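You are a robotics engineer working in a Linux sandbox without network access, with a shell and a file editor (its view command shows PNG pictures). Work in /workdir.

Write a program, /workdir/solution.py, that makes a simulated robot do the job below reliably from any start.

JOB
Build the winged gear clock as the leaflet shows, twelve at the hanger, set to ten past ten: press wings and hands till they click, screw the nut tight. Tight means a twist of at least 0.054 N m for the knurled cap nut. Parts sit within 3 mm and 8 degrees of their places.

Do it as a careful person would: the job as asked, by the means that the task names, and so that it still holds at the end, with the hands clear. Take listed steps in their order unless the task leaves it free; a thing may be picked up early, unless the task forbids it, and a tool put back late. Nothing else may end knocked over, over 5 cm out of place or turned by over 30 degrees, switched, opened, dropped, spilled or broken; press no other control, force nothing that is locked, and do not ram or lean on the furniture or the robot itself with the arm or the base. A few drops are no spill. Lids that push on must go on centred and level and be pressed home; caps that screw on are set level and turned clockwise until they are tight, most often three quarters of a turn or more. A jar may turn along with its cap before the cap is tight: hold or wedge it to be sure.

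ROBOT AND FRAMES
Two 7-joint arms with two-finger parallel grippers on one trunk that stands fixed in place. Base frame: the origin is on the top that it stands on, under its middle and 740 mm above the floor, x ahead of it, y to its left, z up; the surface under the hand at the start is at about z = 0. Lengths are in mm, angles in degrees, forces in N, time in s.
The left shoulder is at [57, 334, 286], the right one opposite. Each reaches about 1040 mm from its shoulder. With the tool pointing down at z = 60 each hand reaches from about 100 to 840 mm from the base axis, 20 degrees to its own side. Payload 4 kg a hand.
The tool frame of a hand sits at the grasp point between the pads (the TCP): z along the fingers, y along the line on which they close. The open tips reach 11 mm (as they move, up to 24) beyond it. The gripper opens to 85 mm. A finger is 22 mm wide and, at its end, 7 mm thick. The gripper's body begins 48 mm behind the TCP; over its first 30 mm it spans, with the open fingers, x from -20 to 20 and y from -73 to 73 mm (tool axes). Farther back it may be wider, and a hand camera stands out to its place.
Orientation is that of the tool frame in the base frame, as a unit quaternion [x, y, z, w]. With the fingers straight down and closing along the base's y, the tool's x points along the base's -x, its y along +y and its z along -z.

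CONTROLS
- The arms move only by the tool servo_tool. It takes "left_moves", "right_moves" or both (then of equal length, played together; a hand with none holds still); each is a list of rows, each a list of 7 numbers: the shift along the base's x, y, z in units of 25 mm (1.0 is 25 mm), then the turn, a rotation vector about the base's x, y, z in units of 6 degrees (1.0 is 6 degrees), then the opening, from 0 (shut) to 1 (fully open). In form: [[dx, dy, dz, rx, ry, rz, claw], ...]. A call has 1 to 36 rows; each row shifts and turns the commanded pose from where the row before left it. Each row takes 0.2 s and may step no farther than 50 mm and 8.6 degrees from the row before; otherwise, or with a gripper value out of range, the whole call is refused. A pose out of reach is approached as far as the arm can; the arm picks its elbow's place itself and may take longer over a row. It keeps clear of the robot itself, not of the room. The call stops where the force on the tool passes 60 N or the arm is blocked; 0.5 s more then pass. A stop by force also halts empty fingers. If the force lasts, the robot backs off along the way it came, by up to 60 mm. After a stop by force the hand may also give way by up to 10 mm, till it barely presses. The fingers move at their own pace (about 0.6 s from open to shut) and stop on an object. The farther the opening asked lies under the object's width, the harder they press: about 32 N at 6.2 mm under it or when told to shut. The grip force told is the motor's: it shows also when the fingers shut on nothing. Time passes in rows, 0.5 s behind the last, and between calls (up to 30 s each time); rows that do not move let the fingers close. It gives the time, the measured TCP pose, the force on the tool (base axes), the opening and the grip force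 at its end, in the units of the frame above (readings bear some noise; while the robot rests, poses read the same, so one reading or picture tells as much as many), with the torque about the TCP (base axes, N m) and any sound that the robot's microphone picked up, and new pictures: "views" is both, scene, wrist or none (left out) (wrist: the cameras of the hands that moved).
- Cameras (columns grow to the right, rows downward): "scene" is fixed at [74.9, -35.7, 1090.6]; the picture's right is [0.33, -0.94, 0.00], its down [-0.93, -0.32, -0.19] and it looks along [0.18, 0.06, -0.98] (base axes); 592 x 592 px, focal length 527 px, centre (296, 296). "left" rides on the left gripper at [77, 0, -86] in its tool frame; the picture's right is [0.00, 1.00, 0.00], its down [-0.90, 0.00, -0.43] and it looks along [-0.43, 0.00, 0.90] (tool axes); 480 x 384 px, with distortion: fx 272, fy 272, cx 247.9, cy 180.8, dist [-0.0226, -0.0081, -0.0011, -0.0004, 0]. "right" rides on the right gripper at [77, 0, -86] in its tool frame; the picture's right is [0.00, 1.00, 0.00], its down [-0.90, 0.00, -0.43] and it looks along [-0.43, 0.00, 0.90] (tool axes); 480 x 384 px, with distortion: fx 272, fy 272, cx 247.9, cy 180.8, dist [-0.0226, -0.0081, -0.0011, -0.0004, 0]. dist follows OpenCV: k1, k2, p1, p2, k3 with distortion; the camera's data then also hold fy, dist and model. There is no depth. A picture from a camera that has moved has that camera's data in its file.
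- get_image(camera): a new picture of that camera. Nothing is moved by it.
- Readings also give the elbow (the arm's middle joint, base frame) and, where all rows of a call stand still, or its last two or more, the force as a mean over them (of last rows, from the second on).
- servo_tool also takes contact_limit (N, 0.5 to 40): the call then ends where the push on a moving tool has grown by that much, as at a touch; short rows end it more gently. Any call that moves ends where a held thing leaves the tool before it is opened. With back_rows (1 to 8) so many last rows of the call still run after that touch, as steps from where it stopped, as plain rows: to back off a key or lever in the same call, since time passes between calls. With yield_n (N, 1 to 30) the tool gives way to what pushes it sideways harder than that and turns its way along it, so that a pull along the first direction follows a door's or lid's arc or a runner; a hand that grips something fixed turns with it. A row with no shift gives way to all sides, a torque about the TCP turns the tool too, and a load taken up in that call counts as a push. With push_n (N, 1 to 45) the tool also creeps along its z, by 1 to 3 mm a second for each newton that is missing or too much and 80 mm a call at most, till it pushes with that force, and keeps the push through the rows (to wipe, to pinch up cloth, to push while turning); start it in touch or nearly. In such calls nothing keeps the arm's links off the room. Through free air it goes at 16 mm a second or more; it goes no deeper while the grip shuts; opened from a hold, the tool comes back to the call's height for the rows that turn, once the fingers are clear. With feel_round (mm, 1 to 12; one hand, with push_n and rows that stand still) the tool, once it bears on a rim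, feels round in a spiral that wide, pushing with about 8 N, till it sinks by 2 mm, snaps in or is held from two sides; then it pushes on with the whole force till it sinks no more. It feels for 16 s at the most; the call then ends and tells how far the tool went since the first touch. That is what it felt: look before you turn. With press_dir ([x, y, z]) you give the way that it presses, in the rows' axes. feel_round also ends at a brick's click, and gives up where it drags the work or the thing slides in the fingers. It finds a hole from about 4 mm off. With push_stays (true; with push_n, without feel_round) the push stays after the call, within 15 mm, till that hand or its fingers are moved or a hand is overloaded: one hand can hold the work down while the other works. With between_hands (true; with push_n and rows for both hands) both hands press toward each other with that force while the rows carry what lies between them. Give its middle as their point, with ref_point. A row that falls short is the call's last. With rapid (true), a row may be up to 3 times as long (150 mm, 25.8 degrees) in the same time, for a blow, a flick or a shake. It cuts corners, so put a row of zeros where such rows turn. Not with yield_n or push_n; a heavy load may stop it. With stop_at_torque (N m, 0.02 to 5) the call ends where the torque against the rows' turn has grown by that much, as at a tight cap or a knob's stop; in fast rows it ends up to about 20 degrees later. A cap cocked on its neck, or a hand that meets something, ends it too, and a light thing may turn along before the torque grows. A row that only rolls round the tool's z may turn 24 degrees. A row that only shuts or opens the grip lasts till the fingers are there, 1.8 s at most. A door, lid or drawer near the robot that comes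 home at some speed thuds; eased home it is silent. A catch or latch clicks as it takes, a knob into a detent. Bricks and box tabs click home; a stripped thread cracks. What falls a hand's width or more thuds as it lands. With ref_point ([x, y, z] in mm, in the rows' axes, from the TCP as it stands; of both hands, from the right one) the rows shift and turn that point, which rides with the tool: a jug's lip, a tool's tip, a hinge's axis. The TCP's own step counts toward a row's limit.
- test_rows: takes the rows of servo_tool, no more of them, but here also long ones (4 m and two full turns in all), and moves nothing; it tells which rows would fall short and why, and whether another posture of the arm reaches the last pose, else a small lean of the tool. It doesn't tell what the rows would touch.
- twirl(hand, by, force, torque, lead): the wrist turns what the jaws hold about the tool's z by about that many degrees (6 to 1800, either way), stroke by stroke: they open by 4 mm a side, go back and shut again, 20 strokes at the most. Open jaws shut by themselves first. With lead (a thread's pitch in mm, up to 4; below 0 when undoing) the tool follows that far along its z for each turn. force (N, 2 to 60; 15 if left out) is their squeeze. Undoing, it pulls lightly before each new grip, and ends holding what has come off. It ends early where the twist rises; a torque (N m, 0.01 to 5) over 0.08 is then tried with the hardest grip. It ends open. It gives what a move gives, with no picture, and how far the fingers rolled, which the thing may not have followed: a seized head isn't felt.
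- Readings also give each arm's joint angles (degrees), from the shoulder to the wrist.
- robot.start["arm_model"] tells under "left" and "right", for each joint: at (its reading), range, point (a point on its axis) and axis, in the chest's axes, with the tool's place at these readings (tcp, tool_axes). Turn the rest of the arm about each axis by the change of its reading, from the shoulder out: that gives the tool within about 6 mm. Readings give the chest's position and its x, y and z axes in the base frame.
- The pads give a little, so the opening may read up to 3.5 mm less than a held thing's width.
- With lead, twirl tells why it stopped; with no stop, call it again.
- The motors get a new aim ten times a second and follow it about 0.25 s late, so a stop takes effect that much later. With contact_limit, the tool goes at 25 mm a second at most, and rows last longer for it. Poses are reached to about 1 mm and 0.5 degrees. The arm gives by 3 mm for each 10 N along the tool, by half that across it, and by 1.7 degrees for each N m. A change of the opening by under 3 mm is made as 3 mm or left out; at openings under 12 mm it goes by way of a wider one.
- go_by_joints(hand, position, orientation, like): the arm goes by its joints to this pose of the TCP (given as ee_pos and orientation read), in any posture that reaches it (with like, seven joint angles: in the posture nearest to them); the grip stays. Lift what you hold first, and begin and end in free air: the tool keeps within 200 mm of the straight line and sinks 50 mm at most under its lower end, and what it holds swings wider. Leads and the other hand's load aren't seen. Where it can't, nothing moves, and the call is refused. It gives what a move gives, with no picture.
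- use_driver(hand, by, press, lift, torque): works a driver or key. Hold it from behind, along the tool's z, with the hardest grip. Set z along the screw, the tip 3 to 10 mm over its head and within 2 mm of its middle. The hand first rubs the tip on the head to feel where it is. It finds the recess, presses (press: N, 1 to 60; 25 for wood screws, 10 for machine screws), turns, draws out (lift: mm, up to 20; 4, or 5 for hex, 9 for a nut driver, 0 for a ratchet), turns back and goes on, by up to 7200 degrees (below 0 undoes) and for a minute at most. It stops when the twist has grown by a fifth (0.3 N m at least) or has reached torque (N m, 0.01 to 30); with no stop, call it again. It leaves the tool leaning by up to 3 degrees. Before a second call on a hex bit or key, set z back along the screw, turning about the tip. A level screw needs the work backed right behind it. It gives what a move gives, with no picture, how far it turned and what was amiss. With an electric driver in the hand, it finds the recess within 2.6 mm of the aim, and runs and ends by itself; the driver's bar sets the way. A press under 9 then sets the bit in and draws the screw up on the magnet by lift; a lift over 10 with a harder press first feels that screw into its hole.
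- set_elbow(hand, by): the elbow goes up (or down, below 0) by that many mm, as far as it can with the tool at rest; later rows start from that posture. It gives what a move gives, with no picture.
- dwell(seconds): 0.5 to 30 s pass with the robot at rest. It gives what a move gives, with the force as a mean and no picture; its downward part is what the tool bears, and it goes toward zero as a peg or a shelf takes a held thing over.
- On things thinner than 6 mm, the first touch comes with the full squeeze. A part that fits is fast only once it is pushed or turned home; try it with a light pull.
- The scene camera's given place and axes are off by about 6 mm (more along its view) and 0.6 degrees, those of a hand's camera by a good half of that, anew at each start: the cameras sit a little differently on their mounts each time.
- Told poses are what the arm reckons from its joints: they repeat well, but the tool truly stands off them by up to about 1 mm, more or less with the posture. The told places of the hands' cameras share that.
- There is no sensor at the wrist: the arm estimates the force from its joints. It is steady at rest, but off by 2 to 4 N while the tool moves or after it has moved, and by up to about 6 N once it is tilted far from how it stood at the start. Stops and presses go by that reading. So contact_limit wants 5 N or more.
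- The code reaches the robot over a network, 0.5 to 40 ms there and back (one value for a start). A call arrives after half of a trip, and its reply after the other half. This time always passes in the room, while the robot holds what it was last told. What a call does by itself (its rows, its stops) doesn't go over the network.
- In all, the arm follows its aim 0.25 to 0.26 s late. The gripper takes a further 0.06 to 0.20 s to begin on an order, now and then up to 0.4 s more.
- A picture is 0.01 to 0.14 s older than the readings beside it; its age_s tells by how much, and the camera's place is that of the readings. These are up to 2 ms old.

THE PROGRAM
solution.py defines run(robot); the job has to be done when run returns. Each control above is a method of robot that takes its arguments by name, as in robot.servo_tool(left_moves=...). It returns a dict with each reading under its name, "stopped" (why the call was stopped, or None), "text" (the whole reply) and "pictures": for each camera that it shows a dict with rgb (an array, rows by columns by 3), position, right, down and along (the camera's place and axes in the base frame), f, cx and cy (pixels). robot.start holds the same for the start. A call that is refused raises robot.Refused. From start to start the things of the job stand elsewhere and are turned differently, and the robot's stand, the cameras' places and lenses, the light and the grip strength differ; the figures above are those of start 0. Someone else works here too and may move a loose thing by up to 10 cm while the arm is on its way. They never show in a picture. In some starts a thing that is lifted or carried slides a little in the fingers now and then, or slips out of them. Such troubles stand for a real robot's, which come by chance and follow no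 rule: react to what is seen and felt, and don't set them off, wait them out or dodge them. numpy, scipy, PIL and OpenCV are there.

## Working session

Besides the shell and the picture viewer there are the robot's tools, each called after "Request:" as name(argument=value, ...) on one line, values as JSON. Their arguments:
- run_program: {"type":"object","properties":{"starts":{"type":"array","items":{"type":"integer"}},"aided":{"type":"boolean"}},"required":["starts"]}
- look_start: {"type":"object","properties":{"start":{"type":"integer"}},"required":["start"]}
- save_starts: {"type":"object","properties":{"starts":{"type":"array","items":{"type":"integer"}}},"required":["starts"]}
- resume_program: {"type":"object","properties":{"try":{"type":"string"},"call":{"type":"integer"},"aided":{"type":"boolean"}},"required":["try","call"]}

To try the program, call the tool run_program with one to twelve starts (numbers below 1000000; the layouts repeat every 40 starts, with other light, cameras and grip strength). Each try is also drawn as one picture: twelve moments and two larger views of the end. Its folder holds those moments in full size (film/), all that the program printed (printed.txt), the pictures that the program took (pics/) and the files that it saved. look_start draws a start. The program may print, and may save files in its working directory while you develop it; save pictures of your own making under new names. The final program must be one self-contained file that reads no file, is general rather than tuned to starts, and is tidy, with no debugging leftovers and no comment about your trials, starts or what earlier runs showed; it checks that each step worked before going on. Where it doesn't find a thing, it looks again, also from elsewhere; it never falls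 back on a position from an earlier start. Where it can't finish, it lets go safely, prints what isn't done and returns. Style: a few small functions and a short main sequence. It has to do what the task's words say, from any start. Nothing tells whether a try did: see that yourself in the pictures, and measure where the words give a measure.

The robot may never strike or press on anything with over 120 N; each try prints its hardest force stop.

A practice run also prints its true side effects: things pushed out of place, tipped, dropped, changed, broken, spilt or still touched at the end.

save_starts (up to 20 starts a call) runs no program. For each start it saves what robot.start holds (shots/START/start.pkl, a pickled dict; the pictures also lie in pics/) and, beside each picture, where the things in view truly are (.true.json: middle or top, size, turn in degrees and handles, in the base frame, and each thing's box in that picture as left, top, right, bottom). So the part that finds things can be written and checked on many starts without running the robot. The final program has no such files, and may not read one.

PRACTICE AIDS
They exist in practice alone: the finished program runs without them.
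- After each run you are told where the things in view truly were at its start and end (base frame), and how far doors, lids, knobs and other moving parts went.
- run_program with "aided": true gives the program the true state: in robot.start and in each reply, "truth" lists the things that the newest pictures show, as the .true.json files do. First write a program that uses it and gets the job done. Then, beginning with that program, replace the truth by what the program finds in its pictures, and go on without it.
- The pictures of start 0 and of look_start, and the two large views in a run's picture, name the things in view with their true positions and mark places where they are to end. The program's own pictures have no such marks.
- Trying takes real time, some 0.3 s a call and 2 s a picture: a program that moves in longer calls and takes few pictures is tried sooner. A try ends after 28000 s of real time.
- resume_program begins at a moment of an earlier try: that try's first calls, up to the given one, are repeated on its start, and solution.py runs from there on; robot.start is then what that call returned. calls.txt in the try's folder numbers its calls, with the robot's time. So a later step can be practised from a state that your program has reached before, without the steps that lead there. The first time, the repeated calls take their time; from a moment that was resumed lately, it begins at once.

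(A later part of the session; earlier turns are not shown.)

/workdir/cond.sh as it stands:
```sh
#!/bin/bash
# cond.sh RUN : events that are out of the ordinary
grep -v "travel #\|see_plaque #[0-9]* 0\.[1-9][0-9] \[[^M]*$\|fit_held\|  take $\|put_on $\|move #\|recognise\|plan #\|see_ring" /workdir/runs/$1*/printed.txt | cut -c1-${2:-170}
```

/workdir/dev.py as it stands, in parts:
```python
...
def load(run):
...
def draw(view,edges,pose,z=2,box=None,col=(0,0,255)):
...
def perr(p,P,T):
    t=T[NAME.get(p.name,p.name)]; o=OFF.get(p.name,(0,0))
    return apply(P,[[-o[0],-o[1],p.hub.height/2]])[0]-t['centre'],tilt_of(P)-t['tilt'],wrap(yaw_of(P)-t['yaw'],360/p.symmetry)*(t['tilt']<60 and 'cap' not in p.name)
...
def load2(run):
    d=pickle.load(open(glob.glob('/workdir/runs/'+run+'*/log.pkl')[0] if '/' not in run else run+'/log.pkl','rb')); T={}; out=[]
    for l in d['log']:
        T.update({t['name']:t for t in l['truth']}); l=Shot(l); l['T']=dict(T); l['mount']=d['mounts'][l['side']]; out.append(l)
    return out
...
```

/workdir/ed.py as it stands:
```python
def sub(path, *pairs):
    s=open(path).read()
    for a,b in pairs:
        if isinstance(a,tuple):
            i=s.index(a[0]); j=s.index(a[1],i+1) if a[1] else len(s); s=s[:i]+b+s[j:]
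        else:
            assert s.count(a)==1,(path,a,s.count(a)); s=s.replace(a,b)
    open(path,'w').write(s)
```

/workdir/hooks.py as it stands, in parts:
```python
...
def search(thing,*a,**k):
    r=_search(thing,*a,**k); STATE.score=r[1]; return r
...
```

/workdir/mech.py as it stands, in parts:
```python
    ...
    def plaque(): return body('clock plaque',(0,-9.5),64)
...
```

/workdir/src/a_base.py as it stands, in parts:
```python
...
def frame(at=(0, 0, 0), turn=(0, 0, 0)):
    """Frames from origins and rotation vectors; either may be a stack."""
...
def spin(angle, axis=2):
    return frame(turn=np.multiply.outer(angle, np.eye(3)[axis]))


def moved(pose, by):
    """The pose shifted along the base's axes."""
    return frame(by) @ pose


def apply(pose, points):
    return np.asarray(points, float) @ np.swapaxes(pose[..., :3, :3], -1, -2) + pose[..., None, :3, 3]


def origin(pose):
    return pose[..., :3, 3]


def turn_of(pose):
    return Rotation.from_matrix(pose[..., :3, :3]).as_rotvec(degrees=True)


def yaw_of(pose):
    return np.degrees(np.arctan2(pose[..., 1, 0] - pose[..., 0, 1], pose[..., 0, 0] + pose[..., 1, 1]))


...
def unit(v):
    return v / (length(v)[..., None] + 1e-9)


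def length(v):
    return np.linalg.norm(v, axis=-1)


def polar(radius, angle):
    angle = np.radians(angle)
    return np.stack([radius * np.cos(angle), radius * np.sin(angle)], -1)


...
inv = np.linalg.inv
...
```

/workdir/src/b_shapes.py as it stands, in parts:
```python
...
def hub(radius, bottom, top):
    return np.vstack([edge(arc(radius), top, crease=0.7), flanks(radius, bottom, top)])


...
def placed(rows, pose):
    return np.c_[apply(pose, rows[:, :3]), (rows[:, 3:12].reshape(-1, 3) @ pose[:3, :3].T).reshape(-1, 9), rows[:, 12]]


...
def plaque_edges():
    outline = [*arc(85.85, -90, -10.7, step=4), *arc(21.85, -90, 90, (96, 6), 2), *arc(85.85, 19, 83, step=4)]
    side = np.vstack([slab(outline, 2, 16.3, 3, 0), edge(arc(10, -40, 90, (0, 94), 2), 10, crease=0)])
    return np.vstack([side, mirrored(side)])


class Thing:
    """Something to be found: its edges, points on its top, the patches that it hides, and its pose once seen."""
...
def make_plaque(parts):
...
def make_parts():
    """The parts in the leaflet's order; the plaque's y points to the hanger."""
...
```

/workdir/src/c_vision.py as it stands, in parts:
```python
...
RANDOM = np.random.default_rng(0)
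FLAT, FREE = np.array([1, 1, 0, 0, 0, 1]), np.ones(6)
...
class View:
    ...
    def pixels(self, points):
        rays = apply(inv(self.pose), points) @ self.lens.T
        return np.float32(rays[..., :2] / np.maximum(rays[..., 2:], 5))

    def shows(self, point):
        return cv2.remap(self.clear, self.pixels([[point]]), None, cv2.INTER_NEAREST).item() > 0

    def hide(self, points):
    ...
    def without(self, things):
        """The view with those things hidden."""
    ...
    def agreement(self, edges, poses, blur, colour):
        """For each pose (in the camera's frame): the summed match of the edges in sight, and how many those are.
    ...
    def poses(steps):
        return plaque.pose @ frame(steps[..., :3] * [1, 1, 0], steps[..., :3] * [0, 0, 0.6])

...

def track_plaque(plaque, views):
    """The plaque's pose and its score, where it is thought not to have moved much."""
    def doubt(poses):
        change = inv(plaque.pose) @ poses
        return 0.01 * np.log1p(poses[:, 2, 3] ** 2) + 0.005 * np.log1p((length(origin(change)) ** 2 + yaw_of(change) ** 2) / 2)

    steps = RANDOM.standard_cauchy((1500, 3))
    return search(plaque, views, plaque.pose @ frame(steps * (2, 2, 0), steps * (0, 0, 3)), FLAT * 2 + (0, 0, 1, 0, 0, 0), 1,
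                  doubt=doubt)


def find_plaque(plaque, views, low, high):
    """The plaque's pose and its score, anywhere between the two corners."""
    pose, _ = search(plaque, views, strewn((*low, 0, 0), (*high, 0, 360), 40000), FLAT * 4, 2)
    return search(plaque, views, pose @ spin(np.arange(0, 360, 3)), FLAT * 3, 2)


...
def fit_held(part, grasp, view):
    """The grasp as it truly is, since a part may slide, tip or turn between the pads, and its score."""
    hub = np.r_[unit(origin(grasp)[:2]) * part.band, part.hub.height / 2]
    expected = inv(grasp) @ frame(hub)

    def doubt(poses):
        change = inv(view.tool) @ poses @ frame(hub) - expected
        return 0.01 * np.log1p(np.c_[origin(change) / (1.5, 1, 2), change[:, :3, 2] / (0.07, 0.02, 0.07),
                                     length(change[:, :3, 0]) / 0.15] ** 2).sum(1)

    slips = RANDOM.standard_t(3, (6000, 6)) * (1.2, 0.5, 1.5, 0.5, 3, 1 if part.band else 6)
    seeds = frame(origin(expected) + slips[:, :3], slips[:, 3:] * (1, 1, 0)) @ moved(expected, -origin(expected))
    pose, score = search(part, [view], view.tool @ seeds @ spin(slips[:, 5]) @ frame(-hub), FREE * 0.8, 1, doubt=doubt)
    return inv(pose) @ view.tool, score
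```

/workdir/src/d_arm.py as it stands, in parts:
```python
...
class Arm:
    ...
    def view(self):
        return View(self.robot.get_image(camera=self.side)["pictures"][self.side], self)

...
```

```bash
cd /workdir; grep -n -B12 -A8 feel_round mech.py | cut -c1-200; grep -il "feel\|felt\|spiral" runs/*/printed.txt; head -c 1500 runs/005_start4/printed.txt
```

```text
52-        _,A,G,k=best; use(A)
53-        w=17 if 'ring' in n else 2*r
54-        A.travel(moved(src@G,UP*70),130); A.move(opening=w+12); shot(A,n+' pre')
55-        src=body(n,off,h)
56-        A.move(moved(src@G,UP*10)); A.move(src@G,contact_limit=8)
57-        rep=A.move(opening=0); say('grip',A,rep)
58-        A.move(moved(A.aim,UP*80)); shot(A,n+' held')
59-        A.travel(moved(dst@spin(k)@G,UP*40),130); shot(A,n+' over')
60-        dst=plaque()@frame(at)@spin(yaw); goal=dst@spin(k)@G
61-        A.move(moved(goal,UP*20))
62-        rep=A.move(moved(goal,UP*-2),contact_limit=6); say('down goal %s'%origin(goal),A,rep); shot(A,n+' down')
63-        if A.pose[2,3]>goal[2,3]+2 and 'cap' not in n and 'ring' not in n:
64:            rep=A.move(push_n=12,feel_round=3); say('feel',A,rep); A.aim=A.pose
65-        if 'wing' in n or 'hand' in n:
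66-            for f in (10,18):
67-                rep=A.move(*[A.aim]*6,push_n=f); say('push%d'%f,A,rep); A.aim=A.pose
68-            A.move(opening=w+7); z=A.aim[2,3]; A.move(moved(A.aim,UP*14)); A.move(opening={'h':10,'m':8}.get(n[0],0)); shot(A,n+' open')
69-            rep=A.move(moved(A.aim,UP*-12),contact_limit=6); say('touch',A,rep)
70-            for f in (15,25,35,45):
71-                rep=A.move(*[A.aim]*6,push_n=f); say('top%d'%f,A,rep); A.aim=A.pose
72-            A.move(moved(A.aim,UP*20))
73-        if 'cap' in n:
74:            rep=A.move(push_n=10,feel_round=3); say('feel',A,rep); A.aim=A.pose; shot(A,n+' felt')
75-            for i in range(3):
76-                rep=A.read(robot.twirl(hand=A.side,by=720,force=15,torque=.08,lead=.8)); say('twirl',A,rep); print(T[n]['centre'],T[n]['yaw'],T['minute hand']['yaw'],T['clock plaque']['yaw']); A.ai
77-        A.move(opening=w+7); A.move(moved(A.aim,UP*80)); shot(A,n+' done')
78-        print('   ->',T[n]['yaw']-T['clock plaque']['yaw'],T[n]['tilt'],origin(inv(plaque())@body(n,off,h)),T['clock plaque']['centre'],T['clock plaque']['yaw'])
runs/010_start36/printed.txt
runs/011_start35/printed.txt
plaque 0 25 [25.4, 51.8, -40.0, 66.9, 9.5, 84.1, 121.0]
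plaque 0 25 [25.5, 56.3, -38.5, 71.6, 12.0, 75.2, 121.7]
plaque 0 0 [37.9, 39.1, -31.5, 95.0, 24.0, 52.8, 101.5]
plaque 0 -25 [70.1, 33.6, -11.6, 110.2, 48.8, 43.5, 61.8]
plaque 60 0 [29.4, 42.8, -45.2, 95.6, 35.2, 56.5, 153.4]
plaque 60 -25 [46.4, 24.3, -11.1, 130.2, 69.0, 3.0, 115.7]
short plaque 120 0 [327.6         68.03256629 119.4       ] [324.1  65.  118.3]
plaque 120 0 [21.9, 92.9, -118.8, 97.9, 90.9, 116.7, 175.1]
short plaque 120 25 [307.22143387 103.32927821 114.4435431 ] [322.3  67.2 118. ]
plaque 120 25 [24.0, 91.0, -116.0, 94.8, 89.6, 117.5, 175.4]
short plaque 120 -25 [347.11659777  34.22882735 106.66736709] [323.2  65.7 118.3]
plaque 120 -25 [23.2, 91.2, -116.3, 95.7, 89.7, 117.0, 175.4]
plaque 60 25 [36.2, 75.4, -76.7, 53.2, 58.2, 110.3, 150.2]
plaque -60 25 [-0.1, 52.7, -63.7, 105.1, 34.1, 40.8, 47.3]
plaque -60 0 [29.3, 45.7, -48.9, 92.7, 38.7, 59.8, 30.2]
plaque -60 -25 [55.6, 55.9, -36.5, 71.3, 43.9, 86.5, 22.7]
hour hand 0 25 [-21.6, 60.4, -66.1, 119.5, 43.2, 61.8, 108.9]
short hour hand 0 -25 [ 235.35782087 -207.           61.90030943] [ 255.2 -206.6   57.7]
hour hand 0 -25 [-8.7, 37.1, -59.2, 145.1, 72.2, 34.4, 67.6]
short hour hand 80 -10 [ 245.62539749 -203.4531946    62.69557722] [ 255.4 -205.7   58.7]
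hour hand 80 -10 [-16.6, 59.8, -86.0, 145.1, 77.1, 64.2, 62.2]
copper gear 0 25 [-20.7, 73.2, -82.8, 128.1, 54.9, 69.1, 83.4]
short copper gear 0 -25 [ 177.35782087 -188.           63.90030943] [
```

```bash
cd /workdir; grep -h -B1 -A1 "^feel" runs/010_start36/printed.txt runs/011_start35/printed.txt | cut -c1-330
```

```text
(no output)
```

```bash
cd /workdir; grep -hi -B1 -A1 "feel\|felt" runs/010_start36/printed.txt runs/011_start35/printed.txt | cut -c1-330 | head -30; python - <<'E'
import pickle
d=pickle.load(open('/workdir/shots/4/start.pkl','rb'))
print([k for k in d]); 
from dev import *
L=load2('014_start6')
print(L[101]['truth'])
E
```

```text
   down goal [234.4  76.8  50.8] [234.3  76.8  61.1] F [ 0.4  0.9 -1.3] w 14.0 | stopped in row 1 (left hand): the force on the tool changed by as much as was asked; the commanded pose now lies on the row's line, as far along as the tool got | ["left joints allow a turn about the tool's z of: [320.0, -180.0]", "stopped in row 1 
   feel [230.9  82.2  49.5] F [ 1.7 -0.5  0.4] w 14.0 | stopped in row 1 (left hand): it sank and bears again, or is held from two sides; the commanded pose is now the measured one | ["left joints allow a turn about the tool's z of: [320.0, -180.0]", 'the left tool went since the first touch: [-3.5, 5.8, -1.8]', 'stopped in row 
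   -> {'name': 'steel gear', 'centre': [231.0, 82.0, 28.0], 'size': [31.0, 31.0, 12.0], 'yaw': -168.0, 'tilt': 0, 'foot_top_z': [22.0, 34.0]} [ -0.5 -35.2  22. ] [275.0, 90.0, 32.0] -79.0
--
   down goal [288.1  62.4  50.8] [287.8  62.1  62.7] F [2.1 0.7 0.8] w 13.1 | stopped in row 1 (left hand): the force on the tool changed by as much as was asked; the commanded pose now lies on the row's line, as far along as the tool got | ["left joints allow a turn about the tool's z of: [240.0, -240.0]", "stopped in row 1 (le
   feel [289.7  62.8  51.4] F [ 1.  -0.1 -0.1] w 13.1 | stopped in row 1 (left hand): it sank and bears again, or is held from two sides; the commanded pose is now the measured one | ["left joints allow a turn about the tool's z of: [240.0, -240.0]", 'the left tool went since the first touch: [1.9, 1.0, -11.1]', 'stopped in row 
   -> {'name': 'copper gear', 'centre': [289.0, 63.0, 28.0], 'size': [37.0, 37.0, 12.0], 'yaw': -74.0, 'tilt': 0, 'foot_top_z': [22.0, 34.0]} [29.2 18.1 22. ] [275.0, 90.0, 32.0] -79.0
--
   down goal [290.3  -6.9  47.8] [290.7  -6.8  49.8] F [0.9 1.7 0.8] w 16.0 | stopped in row 1 (left hand): the force on the tool changed by as much as was asked; the commanded pose now lies on the row's line, as far along as the tool got | ["left joints allow a turn about the tool's z of: [310.0, -170.0]", "stopped in row 1 (le
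   feel [291.   -6.9  49.2] F [4.9 6.8 8. ] w 16.0 | None | ["left joints allow a turn about the tool's z of: [310.0, -170.0]", 'the left tool went since the first touch: [0.1, -0.1, -0.5]']
   push15 [290.9  -7.4  48.8] F [ 2.9  7.1 14.4] w 16.0 | None | ["left joints allow a turn about the tool's z of: [310.0, -170.0]"]
--
   down goal [240.9  57.5  54.8] [240.1  57.5  66.2] F [ 0.1  1.3 -0.2] w 13.7 | stopped in row 1 (left hand): the force on the tool changed by as much as was asked; the commanded pose now lies on the row's line, as far along as the tool got | ["left joints allow a turn about the tool's z of: [170.0, -310.0]", "stopped in row 1 
   feel [242.7  58.6  54.7] F [ 0.7  0.9 -0.8] w 12.8 | stopped in row 1 (left hand): it sank and bears again, or is held from two sides; the commanded pose is now the measured one | ["left joints allow a turn about the tool's z of: [170.0, -320.0]", 'the left tool went since the first touch: [2.4, 0.9, -11.4]', 'stopped in row 
   -> {'name': 'small black gear', 'centre': [243.0, 59.0, 32.0], 'size': [25.0, 25.0, 12.0], 'yaw': -152.0, 'tilt': 0, 'foot_top_z': [26.0, 38.0]} [ 24.8 -28.4  26. ] [276.0, 90.0, 32.0] -80.0
--
   down goal [266.6  88.4  66.2] [266.2  88.2  75.5] F [ 2.1  0.4 -2.1] w 17.6 | stopped in row 1 (left hand): the force on the tool changed by as much as was asked; the commanded pose now lies on the row's line, as far along as the tool got | ["left joints allow a turn about the tool's z of: [360.0, -130.0]", "stopped in row 1 
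   feel [266.5  90.3  66.3] F [ 1.7 -0.4 -0.4] w 16.7 | stopped in row 1 (left hand): it sank and bears again, or is held from two sides; the commanded pose is now the measured one | ["left joints allow a turn about the tool's z of: [360.0, -130.0]", 'the left tool went since the first touch: [-0.4, 2.2, -1.5]', 'heard: snap', '
   push15 [266.4  90.3  66.2] F [-0.5  2.  15. ] w 16.7 | None | ["left joints allow a turn about the tool's z of: [360.0, -130.0]"]
--
   push45 [266.2  91.4  71.1] F [ -4.7 -12.9  44.9] w 14.4 | None | ["right joints allow a turn about the tool's z of: [290.0, -160.0]"]
   feel [266.   86.3  71.3] F [2.  0.6 2.6] w 14.0 | stopped in row 1 (right hand): it sank and bears again, or is held from two sides; the commanded pose is now the measured one | ["right joints allow a turn about the tool's z of: [280.0, -170.0]", 'the right tool went since the first touch: [-0.3, -5.1, 0.3]', 'stopped in row 
   twirl [266.1  86.3  72.1] F [-0.1 -0.6  0.8] w 14.0 | it has come off its thread and is still held | ['heard: pop', 'fingers rolled: 1.0', 'strokes: 2', 'stopped: it has come off its thread and is still held']
--
   down goal [264.6  86.   82.2] [265.3  86.4  87.7] F [ 0.4 -1.1  4. ] w 0.0 | stopped in row 1 (right hand): the force on the tool changed by as much as was asked; the commanded pose now lies on the row's line, as far along as the tool got | ["right joints allow a turn about the tool's z of: [210.0, -240.0]", "stopped in row 1
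   feel [266.   83.6  87.4] F [0.2 4.  9.1] w 0.0 | None | ["right joints allow a turn about the tool's z of: [210.0, -240.0]", 'the right tool went since the first touch: [0.8, -3.0, -0.1]']
   twirl [265.1  82.3  87.3] F [1.3 2.6 1.1] w 0.0 | the jaws are shut, and hold nothing | ['fingers rolled: 0.0', 'strokes: 0', 'stopped: the jaws are shut, and hold nothing']
--
   down goal [275.4  81.8  82.2] [276.   81.2  87.2] F [-1.4 -0.9  1.2] Tz 0.1 w 0.0 | ose now lies on the row's line, as far along as the tool got | []
   feel [276.1  79.6  87.1] F [1.1 1.1 6.5] Tz 0.03 w 0.0 | None | ['tool went since the first touch: [0.1, -1.7, -0.1]']
['stopped', 'text', 'time_s', 'left_ee_pos', 'left_orientation', 'left_ft_force', 'left_torque', 'left_gripper_width', 'left_grasp_force', 'left_joint angles', 'left_elbow', 'right_ee_pos', 'right_orientation', 'right_ft_force', 'right_torque', 'right_gripper_width', 'right_grasp_force', 'right_joint angles', 'right_elbow', 'chest position', 'chest axes', 'pictures', 'arm_model']
[{'name': 'clock plaque', 'centre': [358.0, -233.0, 32.0], 'size': [236.0, 189.0, 64.0], 'yaw': -123.0, 'tilt': 0, 'foot_top_z': [0.0, 64.0]}, {'name': 'numeral ring', 'centre': [352.0, -227.0, 23.0], 'size': [152.0, 152.0, 11.0], 'yaw': -124.0, 'tilt': 0, 'foot_top_z': [18.0, 29.0]}, {'name': 'large brass gear', 'centre': [379.0, -214.0, 28.0], 'size': [43.0, 43.0, 12.0], 'yaw': -123.0, 'tilt': 0, 'foot_top_z': [22.0, 34.0]}, {'name': 'copper gear', 'centre': [349.0, -263.0, 28.0], 'size': [37.0, 37.0, 12.0], 'yaw': 93.0, 'tilt': 0, 'foot_top_z': [22.0, 34.0]}, {'name': 'steel gear', 'centre': [321.0, -209.0, 28.0], 'size': [31.0, 31.0, 12.0], 'yaw': -34.0, 'tilt': 0, 'foot_top_z': [22.0, 34.0]}, {'name': 'verdigris gear', 'centre': [249.0, -625.0, 14.0], 'size':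 [29.0, 29.0, 12.0], 'yaw': -131.0, 'tilt': 0, 'foot_top_z': [8.0, 20.0]}, {'name': 'small black gear', 'centre': [227.0, -529.0, 14.0], 'size': [25.0, 25.0, 12.0], 'yaw': -95.0, 'tilt': 0, 'foot_top_z': [8.0, 20.0]}, {'name': 'hour hand', 'centre': [288.0, -498.0, 12.0], 'size': [18.0, 55.0, 8.0], 'yaw': 175.0, 'tilt': 0, 'foot_top_z': [8.0, 16.0]}, {'name': 'minute hand', 'centre': [434.0, -486.0, 12.0], 'size': [15.0, 74.0, 8.0], 'yaw': 140.0, 'tilt': 0, 'foot_top_z': [8.0, 16.0]}, {'name': 'right wing', 'centre': [303.0, -343.0, 85.0], 'size': [67.0, 61.0, 12.0], 'yaw': -118.0, 'tilt': 7, 'foot_top_z': [74.0, 95.0]}, {'name': 'knurled cap nut', 'centre': [489.0, -620.0, 7.0], 'size': [18.0, 18.0, 13.0], 'yaw': 3.0, 'tilt': 0, 'foot_top_z': [0.0, 13.0]}, {'name': 'gear board', 'centre': [327.0, -537.0, 4.0], 'size': [200.0, 280.0, 8.0], 'yaw': -95.0, 'tilt': 0, 'foot_top_z': [0.0, 8.0]}, {'name': 'clock leaflet', 'centre': [628.0, -210.0, 133.0], 'size': [420.0, 193.0, 265.0], 'yaw': -91.0, 'tilt': 0, 'foot_top_z': [0.0, 265.0]}, {'name': 'teal hill layer', 'centre': [185.0, -540.0, -182.0], 'size': [130.0, 4.0, 100.0], 'yaw': -90.0, 'tilt': 0, 'foot_top_z': [-232.0, -132.0]}, {'name': 'skylight lid', 'centre': [307.0, -540.0, -204.0], 'size': [158.0, 182.0, 55.0], 'yaw': -90.0, 'tilt': 0, 'foot_top_z': [-232.0, -177.0]}, {'name': 'ring board', 'centre': [338.0, 67.0, 4.0], 'size': [200.0, 280.0, 8.0], 'yaw': -78.0, 'tilt': 0, 'foot_top_z': [0.0, 8.0]}]
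```

```bash
cd /workdir; cat > t30.py <<'E'
import re,glob,numpy as np
np.set_printoptions(precision=1,suppress=True)
num=lambda s: np.array([float(x) for x in s.split()])
rows={}
for f in sorted(glob.glob('runs/014*/printed.txt')):
    for l in open(f):
        if 'install =====' in l: name=l.split('= ')[-1].strip()
        m=re.search(r'plan #\d+ (\w+) lean (\S+) hub \[(.*?)\]',l)
        if m: plan=num(m[3]); first=True; lean=m[2]
        m=re.search(r'fit_held #(\d+) (\S+) hub \[(.*?)\] turned \[(.*?)\].*err \[(.*?)\] t(\d+)/(\d+) y(\S+)',l)
        if m and 'ring' not in name:
            d=num(m[3])-plan; t=num(m[4]); e=num(m[5])
            rows.setdefault(name,[]).append([*d,*t,*e,float(m[6]),float(m[7]),float(m[8]),float(m[2])])
            if first and (np.abs(d).max()>2.5 or np.abs(t[:2]).max()>4): print(f[5:16],name,m[1],m[2],'lean',lean,'d',d,'turn',t,'err',e,'tilt',m[6],m[7])
            first=False
for n,r in rows.items():
    r=np.array(r); print('%-15s'%n,len(r),'d',r[:,:3].mean(0),r[:,:3].std(0),'turn',r[:,3:6].mean(0),r[:,3:6].std(0),'errsd',r[:,6:9].std(0),'tilt true',r[:,10].mean().round(1),'yerr',r[:,11].mean().round(1),r[:,11].std().round(1),'s',r[:,12].mean().round(2))
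E
python t30.py; grep -h -B1 "HEARD snap" runs/014*/printed.txt | grep -v "HEARD\|--" | cut -c1-130; grep -h -A1 "HEARD snap" runs/014*/printed.txt | grep -v "HEARD\|--" | cut -c1-130
```

```text
014_start16 left wing 85 0.11 lean -0 d [-0.6 -0.5  0.4] turn [0.4 5.1 0.3] err [ 1.4 -0.2 -1.8] tilt 5 5
014_start16 right wing 123 0.36 lean -0 d [1.  0.  0.6] turn [ 0.1 -5.4  0.2] err [ 1.2 -0.1 -2.1] tilt 5 4
014_start22 black gear 99 0.30 lean -0 d [-1.4 -1.1  2.8] turn [-0.5  0.2 -0.8] err [-4.1  0.6 -2.2] tilt 1 1
014_start22 black gear 107 0.32 lean -0 d [-2.7 -1.2  3.1] turn [-0.   0.5 -1.1] err [-3.7  1.4 -2.2] tilt 1 1
014_start35 black gear 414 0.30 lean -0 d [-1.8 -0.9  3.4] turn [-0.4  5.4 -3.1] err [-1.1 -1.2 -1.9] tilt 5 0
014_start35 hour hand 433 0.42 lean -0 d [-2.6 -0.3  3.2] turn [-0.1  0.1 -1.5] err [-2.4  0.1 -2.3] tilt 0 2
014_start35 minute hand 449 0.39 lean -0 d [-2.1  0.2  4.3] turn [-0.2 -1.9 -0.4] err [ 0.3  4.  -5.4] tilt 2 1
014_start4/ left wing 103 0.24 lean -8 d [-0.5 -0.2 -0.6] turn [-1.   4.2 -5.5] err [-3.5 -0.6 -2. ] tilt 4 3
014_start4/ black gear 153 0.25 lean -0 d [-1.1  0.1  1.6] turn [0.7 5.4 0.7] err [-1.5  0.7 -1.1] tilt 5 1
014_start6/ black gear 250 0.23 lean -0 d [-3.4  0.9  3.2] turn [-0.5  5.4 -0.8] err [-0.1 -1.8 -1.9] tilt 5 1
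014_start6/ hour hand 282 0.34 lean -0 d [-5.1  0.4  3.8] turn [-0.4 -0.5  2.7] err [-1.3 -1.6 -2.9] tilt 1 3
steel gear      30 d [ 0.1 -0.2  1.4] [0.9 0.7 0.8] turn [-0.1  0.6  2.2] [0.2 0.7 2.3] errsd [1.  0.5 0.8] tilt true 0.6 yerr 0.1 0.6 s 0.25
copper gear     24 d [-0.6 -0.5  0.7] [0.7 0.5 1. ] turn [0.  0.5 0.6] [0.8 0.9 3. ] errsd [1.1 0.5 0.6] tilt true 0.8 yerr 0.1 0.6 s 0.29
brass gear      30 d [-0.7 -0.1  0.6] [0.5 0.6 0.7] turn [ 0.  -0.  -0.5] [0.2 0.3 1.7] errsd [0.8 0.8 0.4] tilt true 0.4 yerr -0.0 0.4 s 0.32
left wing       217 d [ 0.1 -0.1  0.6] [0.6 0.4 0.6] turn [ 0.1 -1.5  1.6] [0.3 2.  2.8] errsd [0.8 1.  1. ] tilt true 2.0 yerr 0.6 1.4 s 0.26
right wing      125 d [ 0.1 -0.3 -0.4] [1.2 0.8 1. ] turn [ 0.2 -1.8 -2.3] [0.2 2.2 1.8] errsd [0.8 0.9 1.9] tilt true 3.5 yerr -1.1 0.9 s 0.28
black gear      45 d [-1.6 -0.1  2.1] [1.  0.8 1.2] turn [-0.   1.1 -1. ] [0.4 4.1 4.7] errsd [1.5 1.5 1. ] tilt true 3.0 yerr -0.1 1.2 s 0.25
verdigris gear  15 d [ 0.  -0.1  1.2] [0.4 0.3 0.6] turn [ 0.1 -0.8 -2.8] [0.2 0.8 3.2] errsd [0.9 0.5 0.6] tilt true 0.8 yerr -0.1 0.6 s 0.29
hour hand       9 d [-2.7 -0.1  2.2] [1.7 0.4 1.2] turn [-0.2  0.3  0.9] [0.2 1.2 5. ] errsd [0.9 0.9 1.4] tilt true 4.1 yerr -0.3 0.7 s 0.36
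minute hand     30 d [-1.1  0.1  1.7] [0.8 0.4 1.1] turn [ 0.1 -1.7  0.7] [0.4 2.3 3.6] errsd [0.8 1.2 1.5] tilt true 2.8 yerr 0.0 0.6 s 0.39
cap nut         7 d [0.8 0.5 0.5] [0.7 0.3 0.5] turn [-0.2  1.   0.7] [0.2 0.8 3.3] errsd [0.8 0.6 0.6] tilt true 0.9 yerr 0.0 0.0 s 0.33
 315   635     move #102 {'contact_limit': 6} touch off [1.  0.5 3. ] F [-1.4  0.3  0.3]
 229   489     move #76 {'contact_limit': 6} touch off [-0.9  0.4  2.6] F [-0.7 -1.2  1.7]
 280   574     move #90 {'contact_limit': 6} touch off [ 0.4 -0.2  2.8] F [0.1 0.3 2. ]
 900  1682     move #323 {'contact_limit': 6} touch off [-0.2  1.   3.2] F [-0.4  0.2  1.2]
1122  2072     move #396 {'push_n': 20, 'press_dir': [0, 0, -1]}  off [-0.2 -0.3 -1. ] F [-2.6 -0.2 20.2]
1270  2314     see_plaque #440 0.35 [241.4 138.1   0. ] -133.9  err [-0.1  0.9] 0
1352  2419     see_plaque #464 0.36 [241.  137.5  -0.1] -133.9  err [-0.5  0.2] 0
 347   670     move #111 {'contact_limit': 6} touch off [-0.7 -0.3  3.3] F [-0.7  2.   3.9]
 455   840     move #144 {'push_n': 20, 'press_dir': [0, 0, -1]}  off [ 0.8 -0.7 -1.3] F [-3.2  4.8 20.4]
 594  1053     see_plaque #185 0.36 [315.6  71.9   0.4] -47.9  err [-0.7  0.9] 0
 654  1140     see_plaque #202 0.33 [315.8  71.9   0.4] -47.8  err [-0.5  0.9] 0
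 295   604     move #95 {'contact_limit': 6} touch off [0.2 1.  3.1] F [ 0.4 -0.3 -0.6]
 722  1346     move #244 {'contact_limit': 6} touch off [0.8 1.1 3.5] F [ 0.7  1.4 -1. ]
 865  1578     see_plaque #289 0.35 [ 351.2 -228.6   -0.1] -123.4  err [ 1.7 -0.6] 1
 937  1669     see_plaque #312 0.35 [ 351.3 -228.7    0.2] -123.3  err [ 1.8 -0.6] 1
 316   637     move #102 {'push_n': 20, 'press_dir': [0, 0, -1]}  off [ 0.8  0.1 -2.2] F [-4.1  3.3 18.6]
 230   491     move #76 {'push_n': 20, 'press_dir': [0, 0, -1]}  off [ 0.9  0.1 -1.9] F [-4.  -1.7 19.1]
 281   576     move #90 {'push_n': 20, 'press_dir': [0, 0, -1]}  off [-1.3 -0.4 -2.3] F [-2.7  6.9 18.3]
 901  1683     move #323 {'push_n': 20, 'press_dir': [0, 0, -1]}  off [ 0.3  0.5 -2.1] F [-2.3  1.5 17.5]
1123  2074     move #396 {'push_n': 32, 'press_dir': [0, 0, -1]}  off [-0.3  0.1 -1.2] F [-3.5  1.2 31.5]
1272  2317     move #440 {'contact_limit': 6} touch off [-0.2 -0.8  3. ] F [1.2 1.1 0.2]
1354  2423    move #464 {'contact_limit': 6} touch off [-0.8  0.6  2.5] F [ 2.1 -0.8 -1.7]
 348   672     move #111 {'push_n': 20, 'press_dir': [0, 0, -1]}  off [-0.2  0.3 -2.3] F [-2.9  3.2 21.7]
 456   842     move #144 {'push_n': 32, 'press_dir': [0, 0, -1]}  off [ 0.   0.1 -1. ] F [-5.2  8.4 31.4]
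 596  1056     move #185 {'contact_limit': 6} touch off [1.4 0.7 2. ] F [-1.1  1.1  4. ]
 656  1142     move #202 {'contact_limit': 6} touch off [ 0.  -0.1  2.9] F [-0.8  1.8  1.9]
 296   606     move #95 {'push_n': 20, 'press_dir': [0, 0, -1]}  off [ 0.5  0.3 -2.1] F [-3.9  7.9 20.1]
 723  1348     move #244 {'push_n': 20, 'press_dir': [0, 0, -1]}  off [-0.3 -1.8 -2.2] F [-2.8  7.8 19.2]
 867  1582     move #289 {'contact_limit': 6} touch off [-0.2  0.6  3.4] F [-0.5  0.9 -0.9]
 939  1672     move #312 {'contact_limit': 6} touch off [-0.2  1.4  3.2] F [-0.6  0.4 -2.2]
```

```bash
cd /workdir; cat > t31.py <<'E'
from dev import *
import sys
ims=[]
for run,idx in (('014_start6',(101,102,103)),('014_start2',(98,99,100)),('014_start16',(108,109,113))):
    L=load2(run)
    for i in idx:
        l=L[i]; parts=make_parts(); pl=make_plaque(parts); pl.pose=l['poses']['plaque']
        for p in parts: p.pose=l['poses'].get(p.name); p.seated=p.name in l['seated']
        pl.edges=np.vstack([plaque_edges()]+[placed(p.edges[::3],inv(pl.pose)@p.pose) if p.seated else p.socket for p in parts])
        held=[p for p in parts if p.name==l['name'].split('/')[0]][0]; held.pose=L[i+1]['poses'][held.name]
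        v=l['view'].without([p for p in parts if not p.seated and p.pose is not None])
        pose,s=track_plaque(pl,[v]); a,n=v.agreement(pl.edges,(inv(v.pose)@pose)[None],0,None)
        r=[track_plaque(types.SimpleNamespace(edges=pl.edges,middle=pl.middle,size=pl.size,pose=moved(pl.pose,d)),[v])[1] for d in ((40,0,0),(0,40,0),(-30,-30,0))]
        print(run,i,l['name'],'%.2f'%s,a,n,len(pl.edges),np.round(r,2))
        ims.append(draw(v,pl.edges,pose,1.2))
cv2.imwrite('v/a.png',np.vstack([np.hstack(ims[k:k+3]) for k in (0,3,6)]))
E
timeout 500 python t31.py
```

```text
014_start6 101 right wing/put_on/line_up 0.22 [96.83] [240.] 1229 [0.03 0.19 0.19]
014_start6 102 right wing/put_on/line_up 0.15 [50.83] [150.6] 1229 [0.12 0.06 0.12]
014_start6 103 right wing/put_on 0.13 [41.88] [118.5] 1229 [0.05 0.1  0.1 ]
014_start2 98 black gear/take 0.02 [5.03] [6.] 1316 [ 0.   -0.    0.01]
014_start2 99 black gear/put_on/line_up 0.38 [275.63] [507.2] 1316 [0.36 0.36 0.04]
014_start2 100 black gear/put_on/line_up 0.31 [173.42] [365.6] 1316 [0.27 0.27 0.05]
014_start16 108 right wing/put_on/line_up 0.18 [64.49] [161.3] 1229 [0.12 0.15 0.02]
014_start16 109 right wing/put_on/line_up 0.13 [32.22] [55.] 1229 [0.1  0.1  0.01]
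014_start16 113 right wing/put_on/line_up 0.13 [30.33] [54.] 1229 [0.09 0.09 0.02]
```

View /workdir/v/a.png

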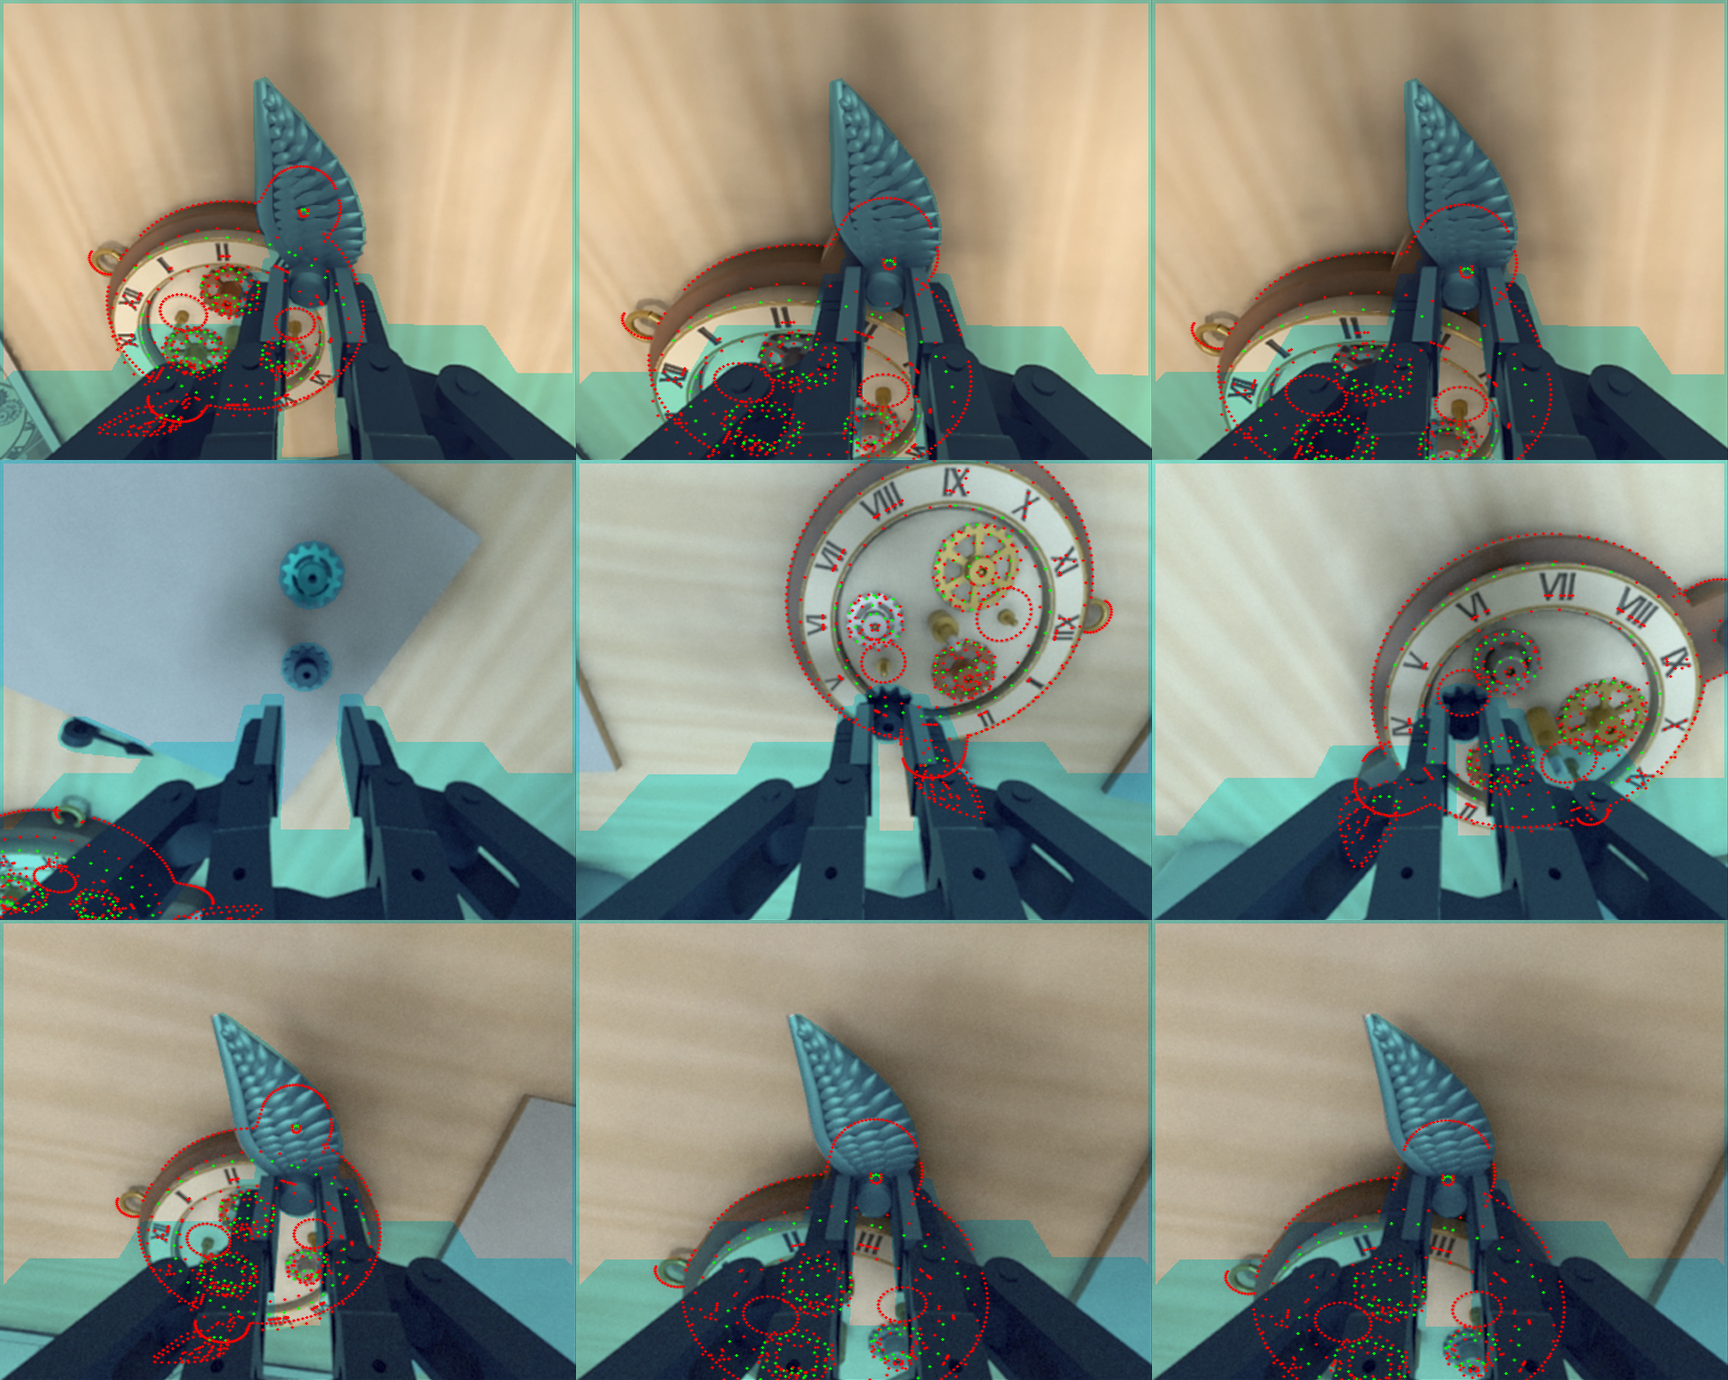

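```bash
cd /workdir; cp -r src src_old3; sed -i "s#glob.glob('/workdir/runs/'+run+'\*/log.pkl')\[0\]#'/workdir/runs/'+run+'/log.pkl'#" dev.py; sed -i 's#runs/$1\*/printed#runs/$1/printed#' cond.sh; grep -n "shows(" src/*.py; python - <<'E'
from ed import sub
sub('src/c_vision.py',
('''    def shows(self, point):
        return cv2.remap(self.clear, self.pixels([[point]]), None, cv2.INTER_NEAREST).item() > 0
''','''    def shows(self, points):
        return cv2.remap(self.clear, self.pixels(points[None]), None, cv2.INTER_NEAREST)[0] > 0
'''),
(('def track_plaque','def find_plaque'),'''def track_plaque(plaque, views):
    """The plaque's pose and its score, from as much of it as is in sight, where it is thought not to have moved much."""
    def doubt(poses):
        change = inv(plaque.pose) @ poses
        return 0.02 * np.log1p(poses[:, 2, 3] ** 2) + 0.01 * np.log1p((length(origin(change)) ** 2 + yaw_of(change) ** 2) / 2)

    seen = np.any([view.shows(apply(plaque.pose, plaque.edges[:, :3])) for view in views], 0)
    if seen.sum() < 30:
        return plaque.pose, 0
    steps = RANDOM.standard_cauchy((1500, 3)).clip(-6, 6)
    return search(Thing("plaque", plaque.edges[seen]), views, plaque.pose @ frame(steps * (2, 2, 0), steps * (0, 0, 2)),
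                  FLAT * 1.5 + (0, 0, 1, 0, 0, 0), 1, doubt=doubt)


'''),
('''        return 0.01 * np.log1p(np.c_[origin(change) / (1.5, 1, 2), change[:, :3, 2] / (0.07, 0.02, 0.07),
                                     length(change[:, :3, 0]) / 0.15] ** 2).sum(1)
''','''        return 0.015 * np.log1p(np.c_[origin(change) / (1.5, 1, 2), change[:, :3, 2] / (0.06, 0.02, 0.07),
                                      length(change[:, :3, 0]) / 0.15] ** 2).sum(1) + 0.015 * np.abs(origin(change) @ sight)
'''),
('''    expected = inv(grasp) @ frame(hub)
''','''    expected = inv(grasp) @ frame(hub)
    sight = unit(origin(expected) - origin(inv(view.tool) @ view.pose))
'''))
E
cat > t32.py <<'E'
from dev import *
import re,sys
num=lambda s: np.array([float(x) for x in s.split()])
rows={}; PL=[]
for run in sys.argv[1:]:
    L=load2(run); k=0
    for line in open(f'runs/{run}/printed.txt'):
        if 'install =====' in line: name=line.split('= ')[-1].strip()
        m=re.search(r'plan #(\d+) (\w+) lean (\S+) hub \[(.*?)\]',line)
        if m: plan=num(m[4]); pi=int(m[1])+1; k=0
        m=re.search(r'fit_held #(\d+) (\S+) hub \[(.*?)\]',line)
        if m and 'ring' not in name:
            k+=1; i=int(m[1]); old=num(m[3])-plan
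            if k>2 and np.abs(old).max()<5: continue
            l=L[i]; parts=make_parts(); p=[q for q in parts if q.name==name][0]
            g=inv(L[pi]['poses'][name])@L[pi]['pose']; hub=frame((0,0,p.hub.height/2))
            g[:3,3]=origin(hub)-g[:3,:3]@plan
            G,s=fit_held(p,g,l['view']); d=origin(inv(G)@hub)-plan; t=turn_of(inv(inv(g)@G)); P=l['pose']@inv(G); e=perr(p,P,l['T'])
            e0=perr(p,L[pi]['poses'][name],L[pi]['T'])[0]
            rows.setdefault(name,[]).append([*d,*t,*(e[0]-e0),e[1],e[2]])
            if np.abs(d).max()>2.5 or np.abs(old).max()>5 or abs(e[1])>4: print(run,i,name,'old',old,'new',d,t,'err',e[0],'%.0f'%e[1])
            pl=make_plaque(parts); pl.pose=l['poses']['plaque']
            for q in parts: q.pose=l['poses'].get(q.name); q.seated=q.name in l['seated']
            p.pose=P
            pl.edges=np.vstack([plaque_edges()]+[placed(q.edges[::3],inv(pl.pose)@q.pose) if q.seated else q.socket for q in parts])
            v=l['view'].without([q for q in parts if not q.seated and q.pose is not None]); last=pl.pose
            pose,s=track_plaque(pl,[v]); ch=inv(last@p.seat)@pose@p.seat; fake=[]
            for _ in range(2):
                pl.pose=moved(last,np.r_[polar(RANDOM.uniform(20,70),RANDOM.uniform(0,360)),0])@spin(RANDOM.uniform(-20,20)); q,f=track_plaque(pl,[v]); fake.append(f*(length(origin(q-pl.pose))<7))
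            PL.append((name,s,length(origin(ch)),yaw_of(ch),max(fake)))
            del l['view']
for n,r in rows.items():
    r=np.array(r); pl=np.array([x[1:] for x in PL if x[0]==n]); print('%-15s'%n,len(r),'d',r[:,:3].mean(0),r[:,:3].std(0),'turn',r[:,4].std().round(1),'err',r[:,6:9].std(0),'tilt',r[:,9].std().round(1),'| plq',np.sort(pl[:,0])[:3],'fake',np.sort(pl[:,3])[-2:],'chg',np.sort(pl[:,1])[-2:])
E
(timeout 550 python t32.py 014_start6 014_start22 > o0.txt 2>&1 &  timeout 550 python t32.py 014_start4 014_start16 > o1.txt 2>&1; wait); cat o0.txt o1.txt
```

```text
src/c_vision.py:74:    def shows(self, point):
014_start6 101 right wing old [1.7 0.3 0. ] new [1.53 0.34 0.48] [-0.14  0.93 -3.53] err [-0.77  0.08  1.31] -5
014_start6 102 right wing old [ 1.6 -0.2 -0.1] new [ 1.44 -0.19  0.25] [-0.05 -0.43 -3.83] err [-0.13  0.64  1.08] -6
014_start6 111 right wing old [ 8.8 -0.2 -1.2] new [7.62 0.37 1.95] [ 0.06 -2.09 -4.24] err [-0.28  0.85 -2.67] -1
014_start6 239 right wing old [ 0.7 -0.   0. ] new [ 0.47 -0.11  0.35] [ 0.16  0.41 -1.96] err [-0.04  0.07  0.57] -5
014_start6 240 right wing old [-0.4  0.8  0.8] new [0.14 0.35 0.1 ] [-0.04 -0.09 -1.99] err [0.35 0.66 0.62] -5
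014_start6 282 hour hand old [-5.1  0.4  3.8] new [-1.79  0.16 -0.63] [-0.06  5.67  2.07] err [1.26 0.52 3.48] 3
014_start6 283 hour hand old [-5.1  0.2  3.8] new [-2.45  0.25  0.21] [-0.34  3.65  1.9 ] err [ 1.   -0.07  1.93] 1
steel gear      4 d [-0.06 -0.7   0.03] [0.55 0.9  0.44] turn 0.5 err [0.2  1.22 0.8 ] tilt 1.0 | plq [0.49 0.51 0.51] fake [0.03 0.04] chg [0.89 1.87]
copper gear     4 d [ 0.55 -1.03  0.66] [0.32 0.27 0.52] turn 0.7 err [1.06 0.18 0.95] tilt 0.3 | plq [0.44 0.46 0.48] fake [0.03 0.05] chg [0.55 0.73]
brass gear      4 d [-0.72 -0.28 -0.39] [0.23 1.01 0.17] turn 0.2 err [0.07 0.21 0.37] tilt 0.4 | plq [0.46 0.47 0.47] fake [0.01 0.04] chg [0.6  0.68]
left wing       4 d [ 0.23 -0.26  0.16] [0.63 0.3  0.41] turn 1.2 err [1.32 0.59 0.22] tilt 0.9 | plq [0.44 0.47 0.48] fake [0.03 0.12] chg [0.58 1.15]
right wing      17 d [ 0.48 -0.4   0.07] [1.94 0.48 0.63] turn 0.8 err [0.59 0.69 1.54] tilt 2.0 | plq [0.26 0.28 0.28] fake [0.17 0.23] chg [2.4 2.5]
black gear      8 d [-0.53 -0.49 -0.17] [0.89 1.2  0.67] turn 1.2 err [1.08 1.3  0.68] tilt 0.6 | plq [0.35 0.36 0.37] fake [0.04 0.04] chg [0.65 2.11]
verdigris gear  2 d [0.01 0.45 0.02] [0.27 0.34 0.2 ] turn 0.4 err [0.35 0.03 0.15] tilt 0.2 | plq [0.36 0.38] fake [0.02 0.03] chg [0.34 0.42]
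hour hand       2 d [-2.12  0.2  -0.21] [0.33 0.05 0.42] turn 1.0 err [0.13 0.3  0.77] tilt 0.7 | plq [0.43 0.43] fake [0.02 0.02] chg [0.21 0.24]
minute hand     2 d [0.39 0.34 0.44] [0.08 0.03 0.11] turn 0.1 err [0.49 0.07 0.22] tilt 0.7 | plq [0.37 0.38] fake [0.02 0.02] chg [0.16 0.2 ]
cap nut         2 d [0.09 0.77 0.07] [0.16 0.08 0.11] turn 0.8 err [0.11 0.05 0.09] tilt 0.0 | plq [0.37 0.39] fake [0.02 0.03] chg [0.13 0.29]
014_start16 93 left wing old [ 0.2 -1.2  0.1] new [ 0.23 -1.13  0.17] [-0.04  0.21 -4.03] err [ 1.5   0.53 -2.34] -11
014_start16 94 left wing old [-0.  -1.2  1.2] new [ 0.44 -0.61  0.32] [ 0.26  0.4  -2.77] err [ 0.86  0.33 -2.6 ] -12
steel gear      4 d [-0.09 -0.51  0.11] [0.67 0.25 0.52] turn 0.3 err [0.15 0.6  0.22] tilt 0.9 | plq [0.48 0.51 0.51] fake [0.02 0.02] chg [0.56 0.58]
copper gear     4 d [-0.09 -0.5  -0.02] [0.37 0.25 0.23] turn 0.5 err [0.74 0.16 0.5 ] tilt 0.5 | plq [0.46 0.47 0.47] fake [0.04 0.07] chg [0.35 0.61]
brass gear      4 d [-0.56 -0.21 -0.41] [0.24 0.83 0.18] turn 0.1 err [0.37 0.27 0.37] tilt 0.4 | plq [0.47 0.47 0.49] fake [0.01 0.01] chg [0.31 1.09]
left wing       12 d [-0.03  0.1  -0.03] [0.35 0.66 0.24] turn 1.5 err [1.04 0.66 1.27] tilt 4.0 | plq [0.36 0.37 0.4 ] fake [0.06 0.09] chg [0.93 1.09]
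right wing      8 d [0.43 0.36 0.3 ] [0.37 0.43 0.27] turn 1.6 err [1.2  0.79 1.07] tilt 1.5 | plq [0.29 0.31 0.41] fake [0.04 0.06] chg [1.39 1.88]
black gear      2 d [-0.25  0.45 -0.17] [0.08 0.12 0.06] turn 0.3 err [0.14 0.13 0.23] tilt 0.2 | plq [0.38 0.38] fake [0.   0.07] chg [0.16 0.38]
verdigris gear  4 d [ 0.8  -0.33  0.59] [0.29 0.11 0.2 ] turn 0.3 err [0.32 0.19 0.34] tilt 0.2 | plq [0.3  0.31 0.33] fake [0.02 0.02] chg [0.31 0.48]
hour hand       2 d [-0.23 -0.21  0.06] [0.07 0.07 0.12] turn 0.1 err [0.2  0.19 0.27] tilt 1.8 | plq [0.37 0.38] fake [0.01 0.02] chg [0.2  0.24]
minute hand     2 d [-0.25  0.12  0.65] [0.11 0.3  0.48] turn 0.9 err [0.24 0.31 0.02] tilt 0.2 | plq [0.36 0.36] fake [0.02 0.03] chg [0.32 0.51]
cap nut         2 d [1.38 0.17 0.99] [0.12 0.   0.1 ] turn 0.9 err [0.24 0.33 0.35] tilt 0.6 | plq [0.36 0.37] fake [0.   0.03] chg [0.34 0.47]
```

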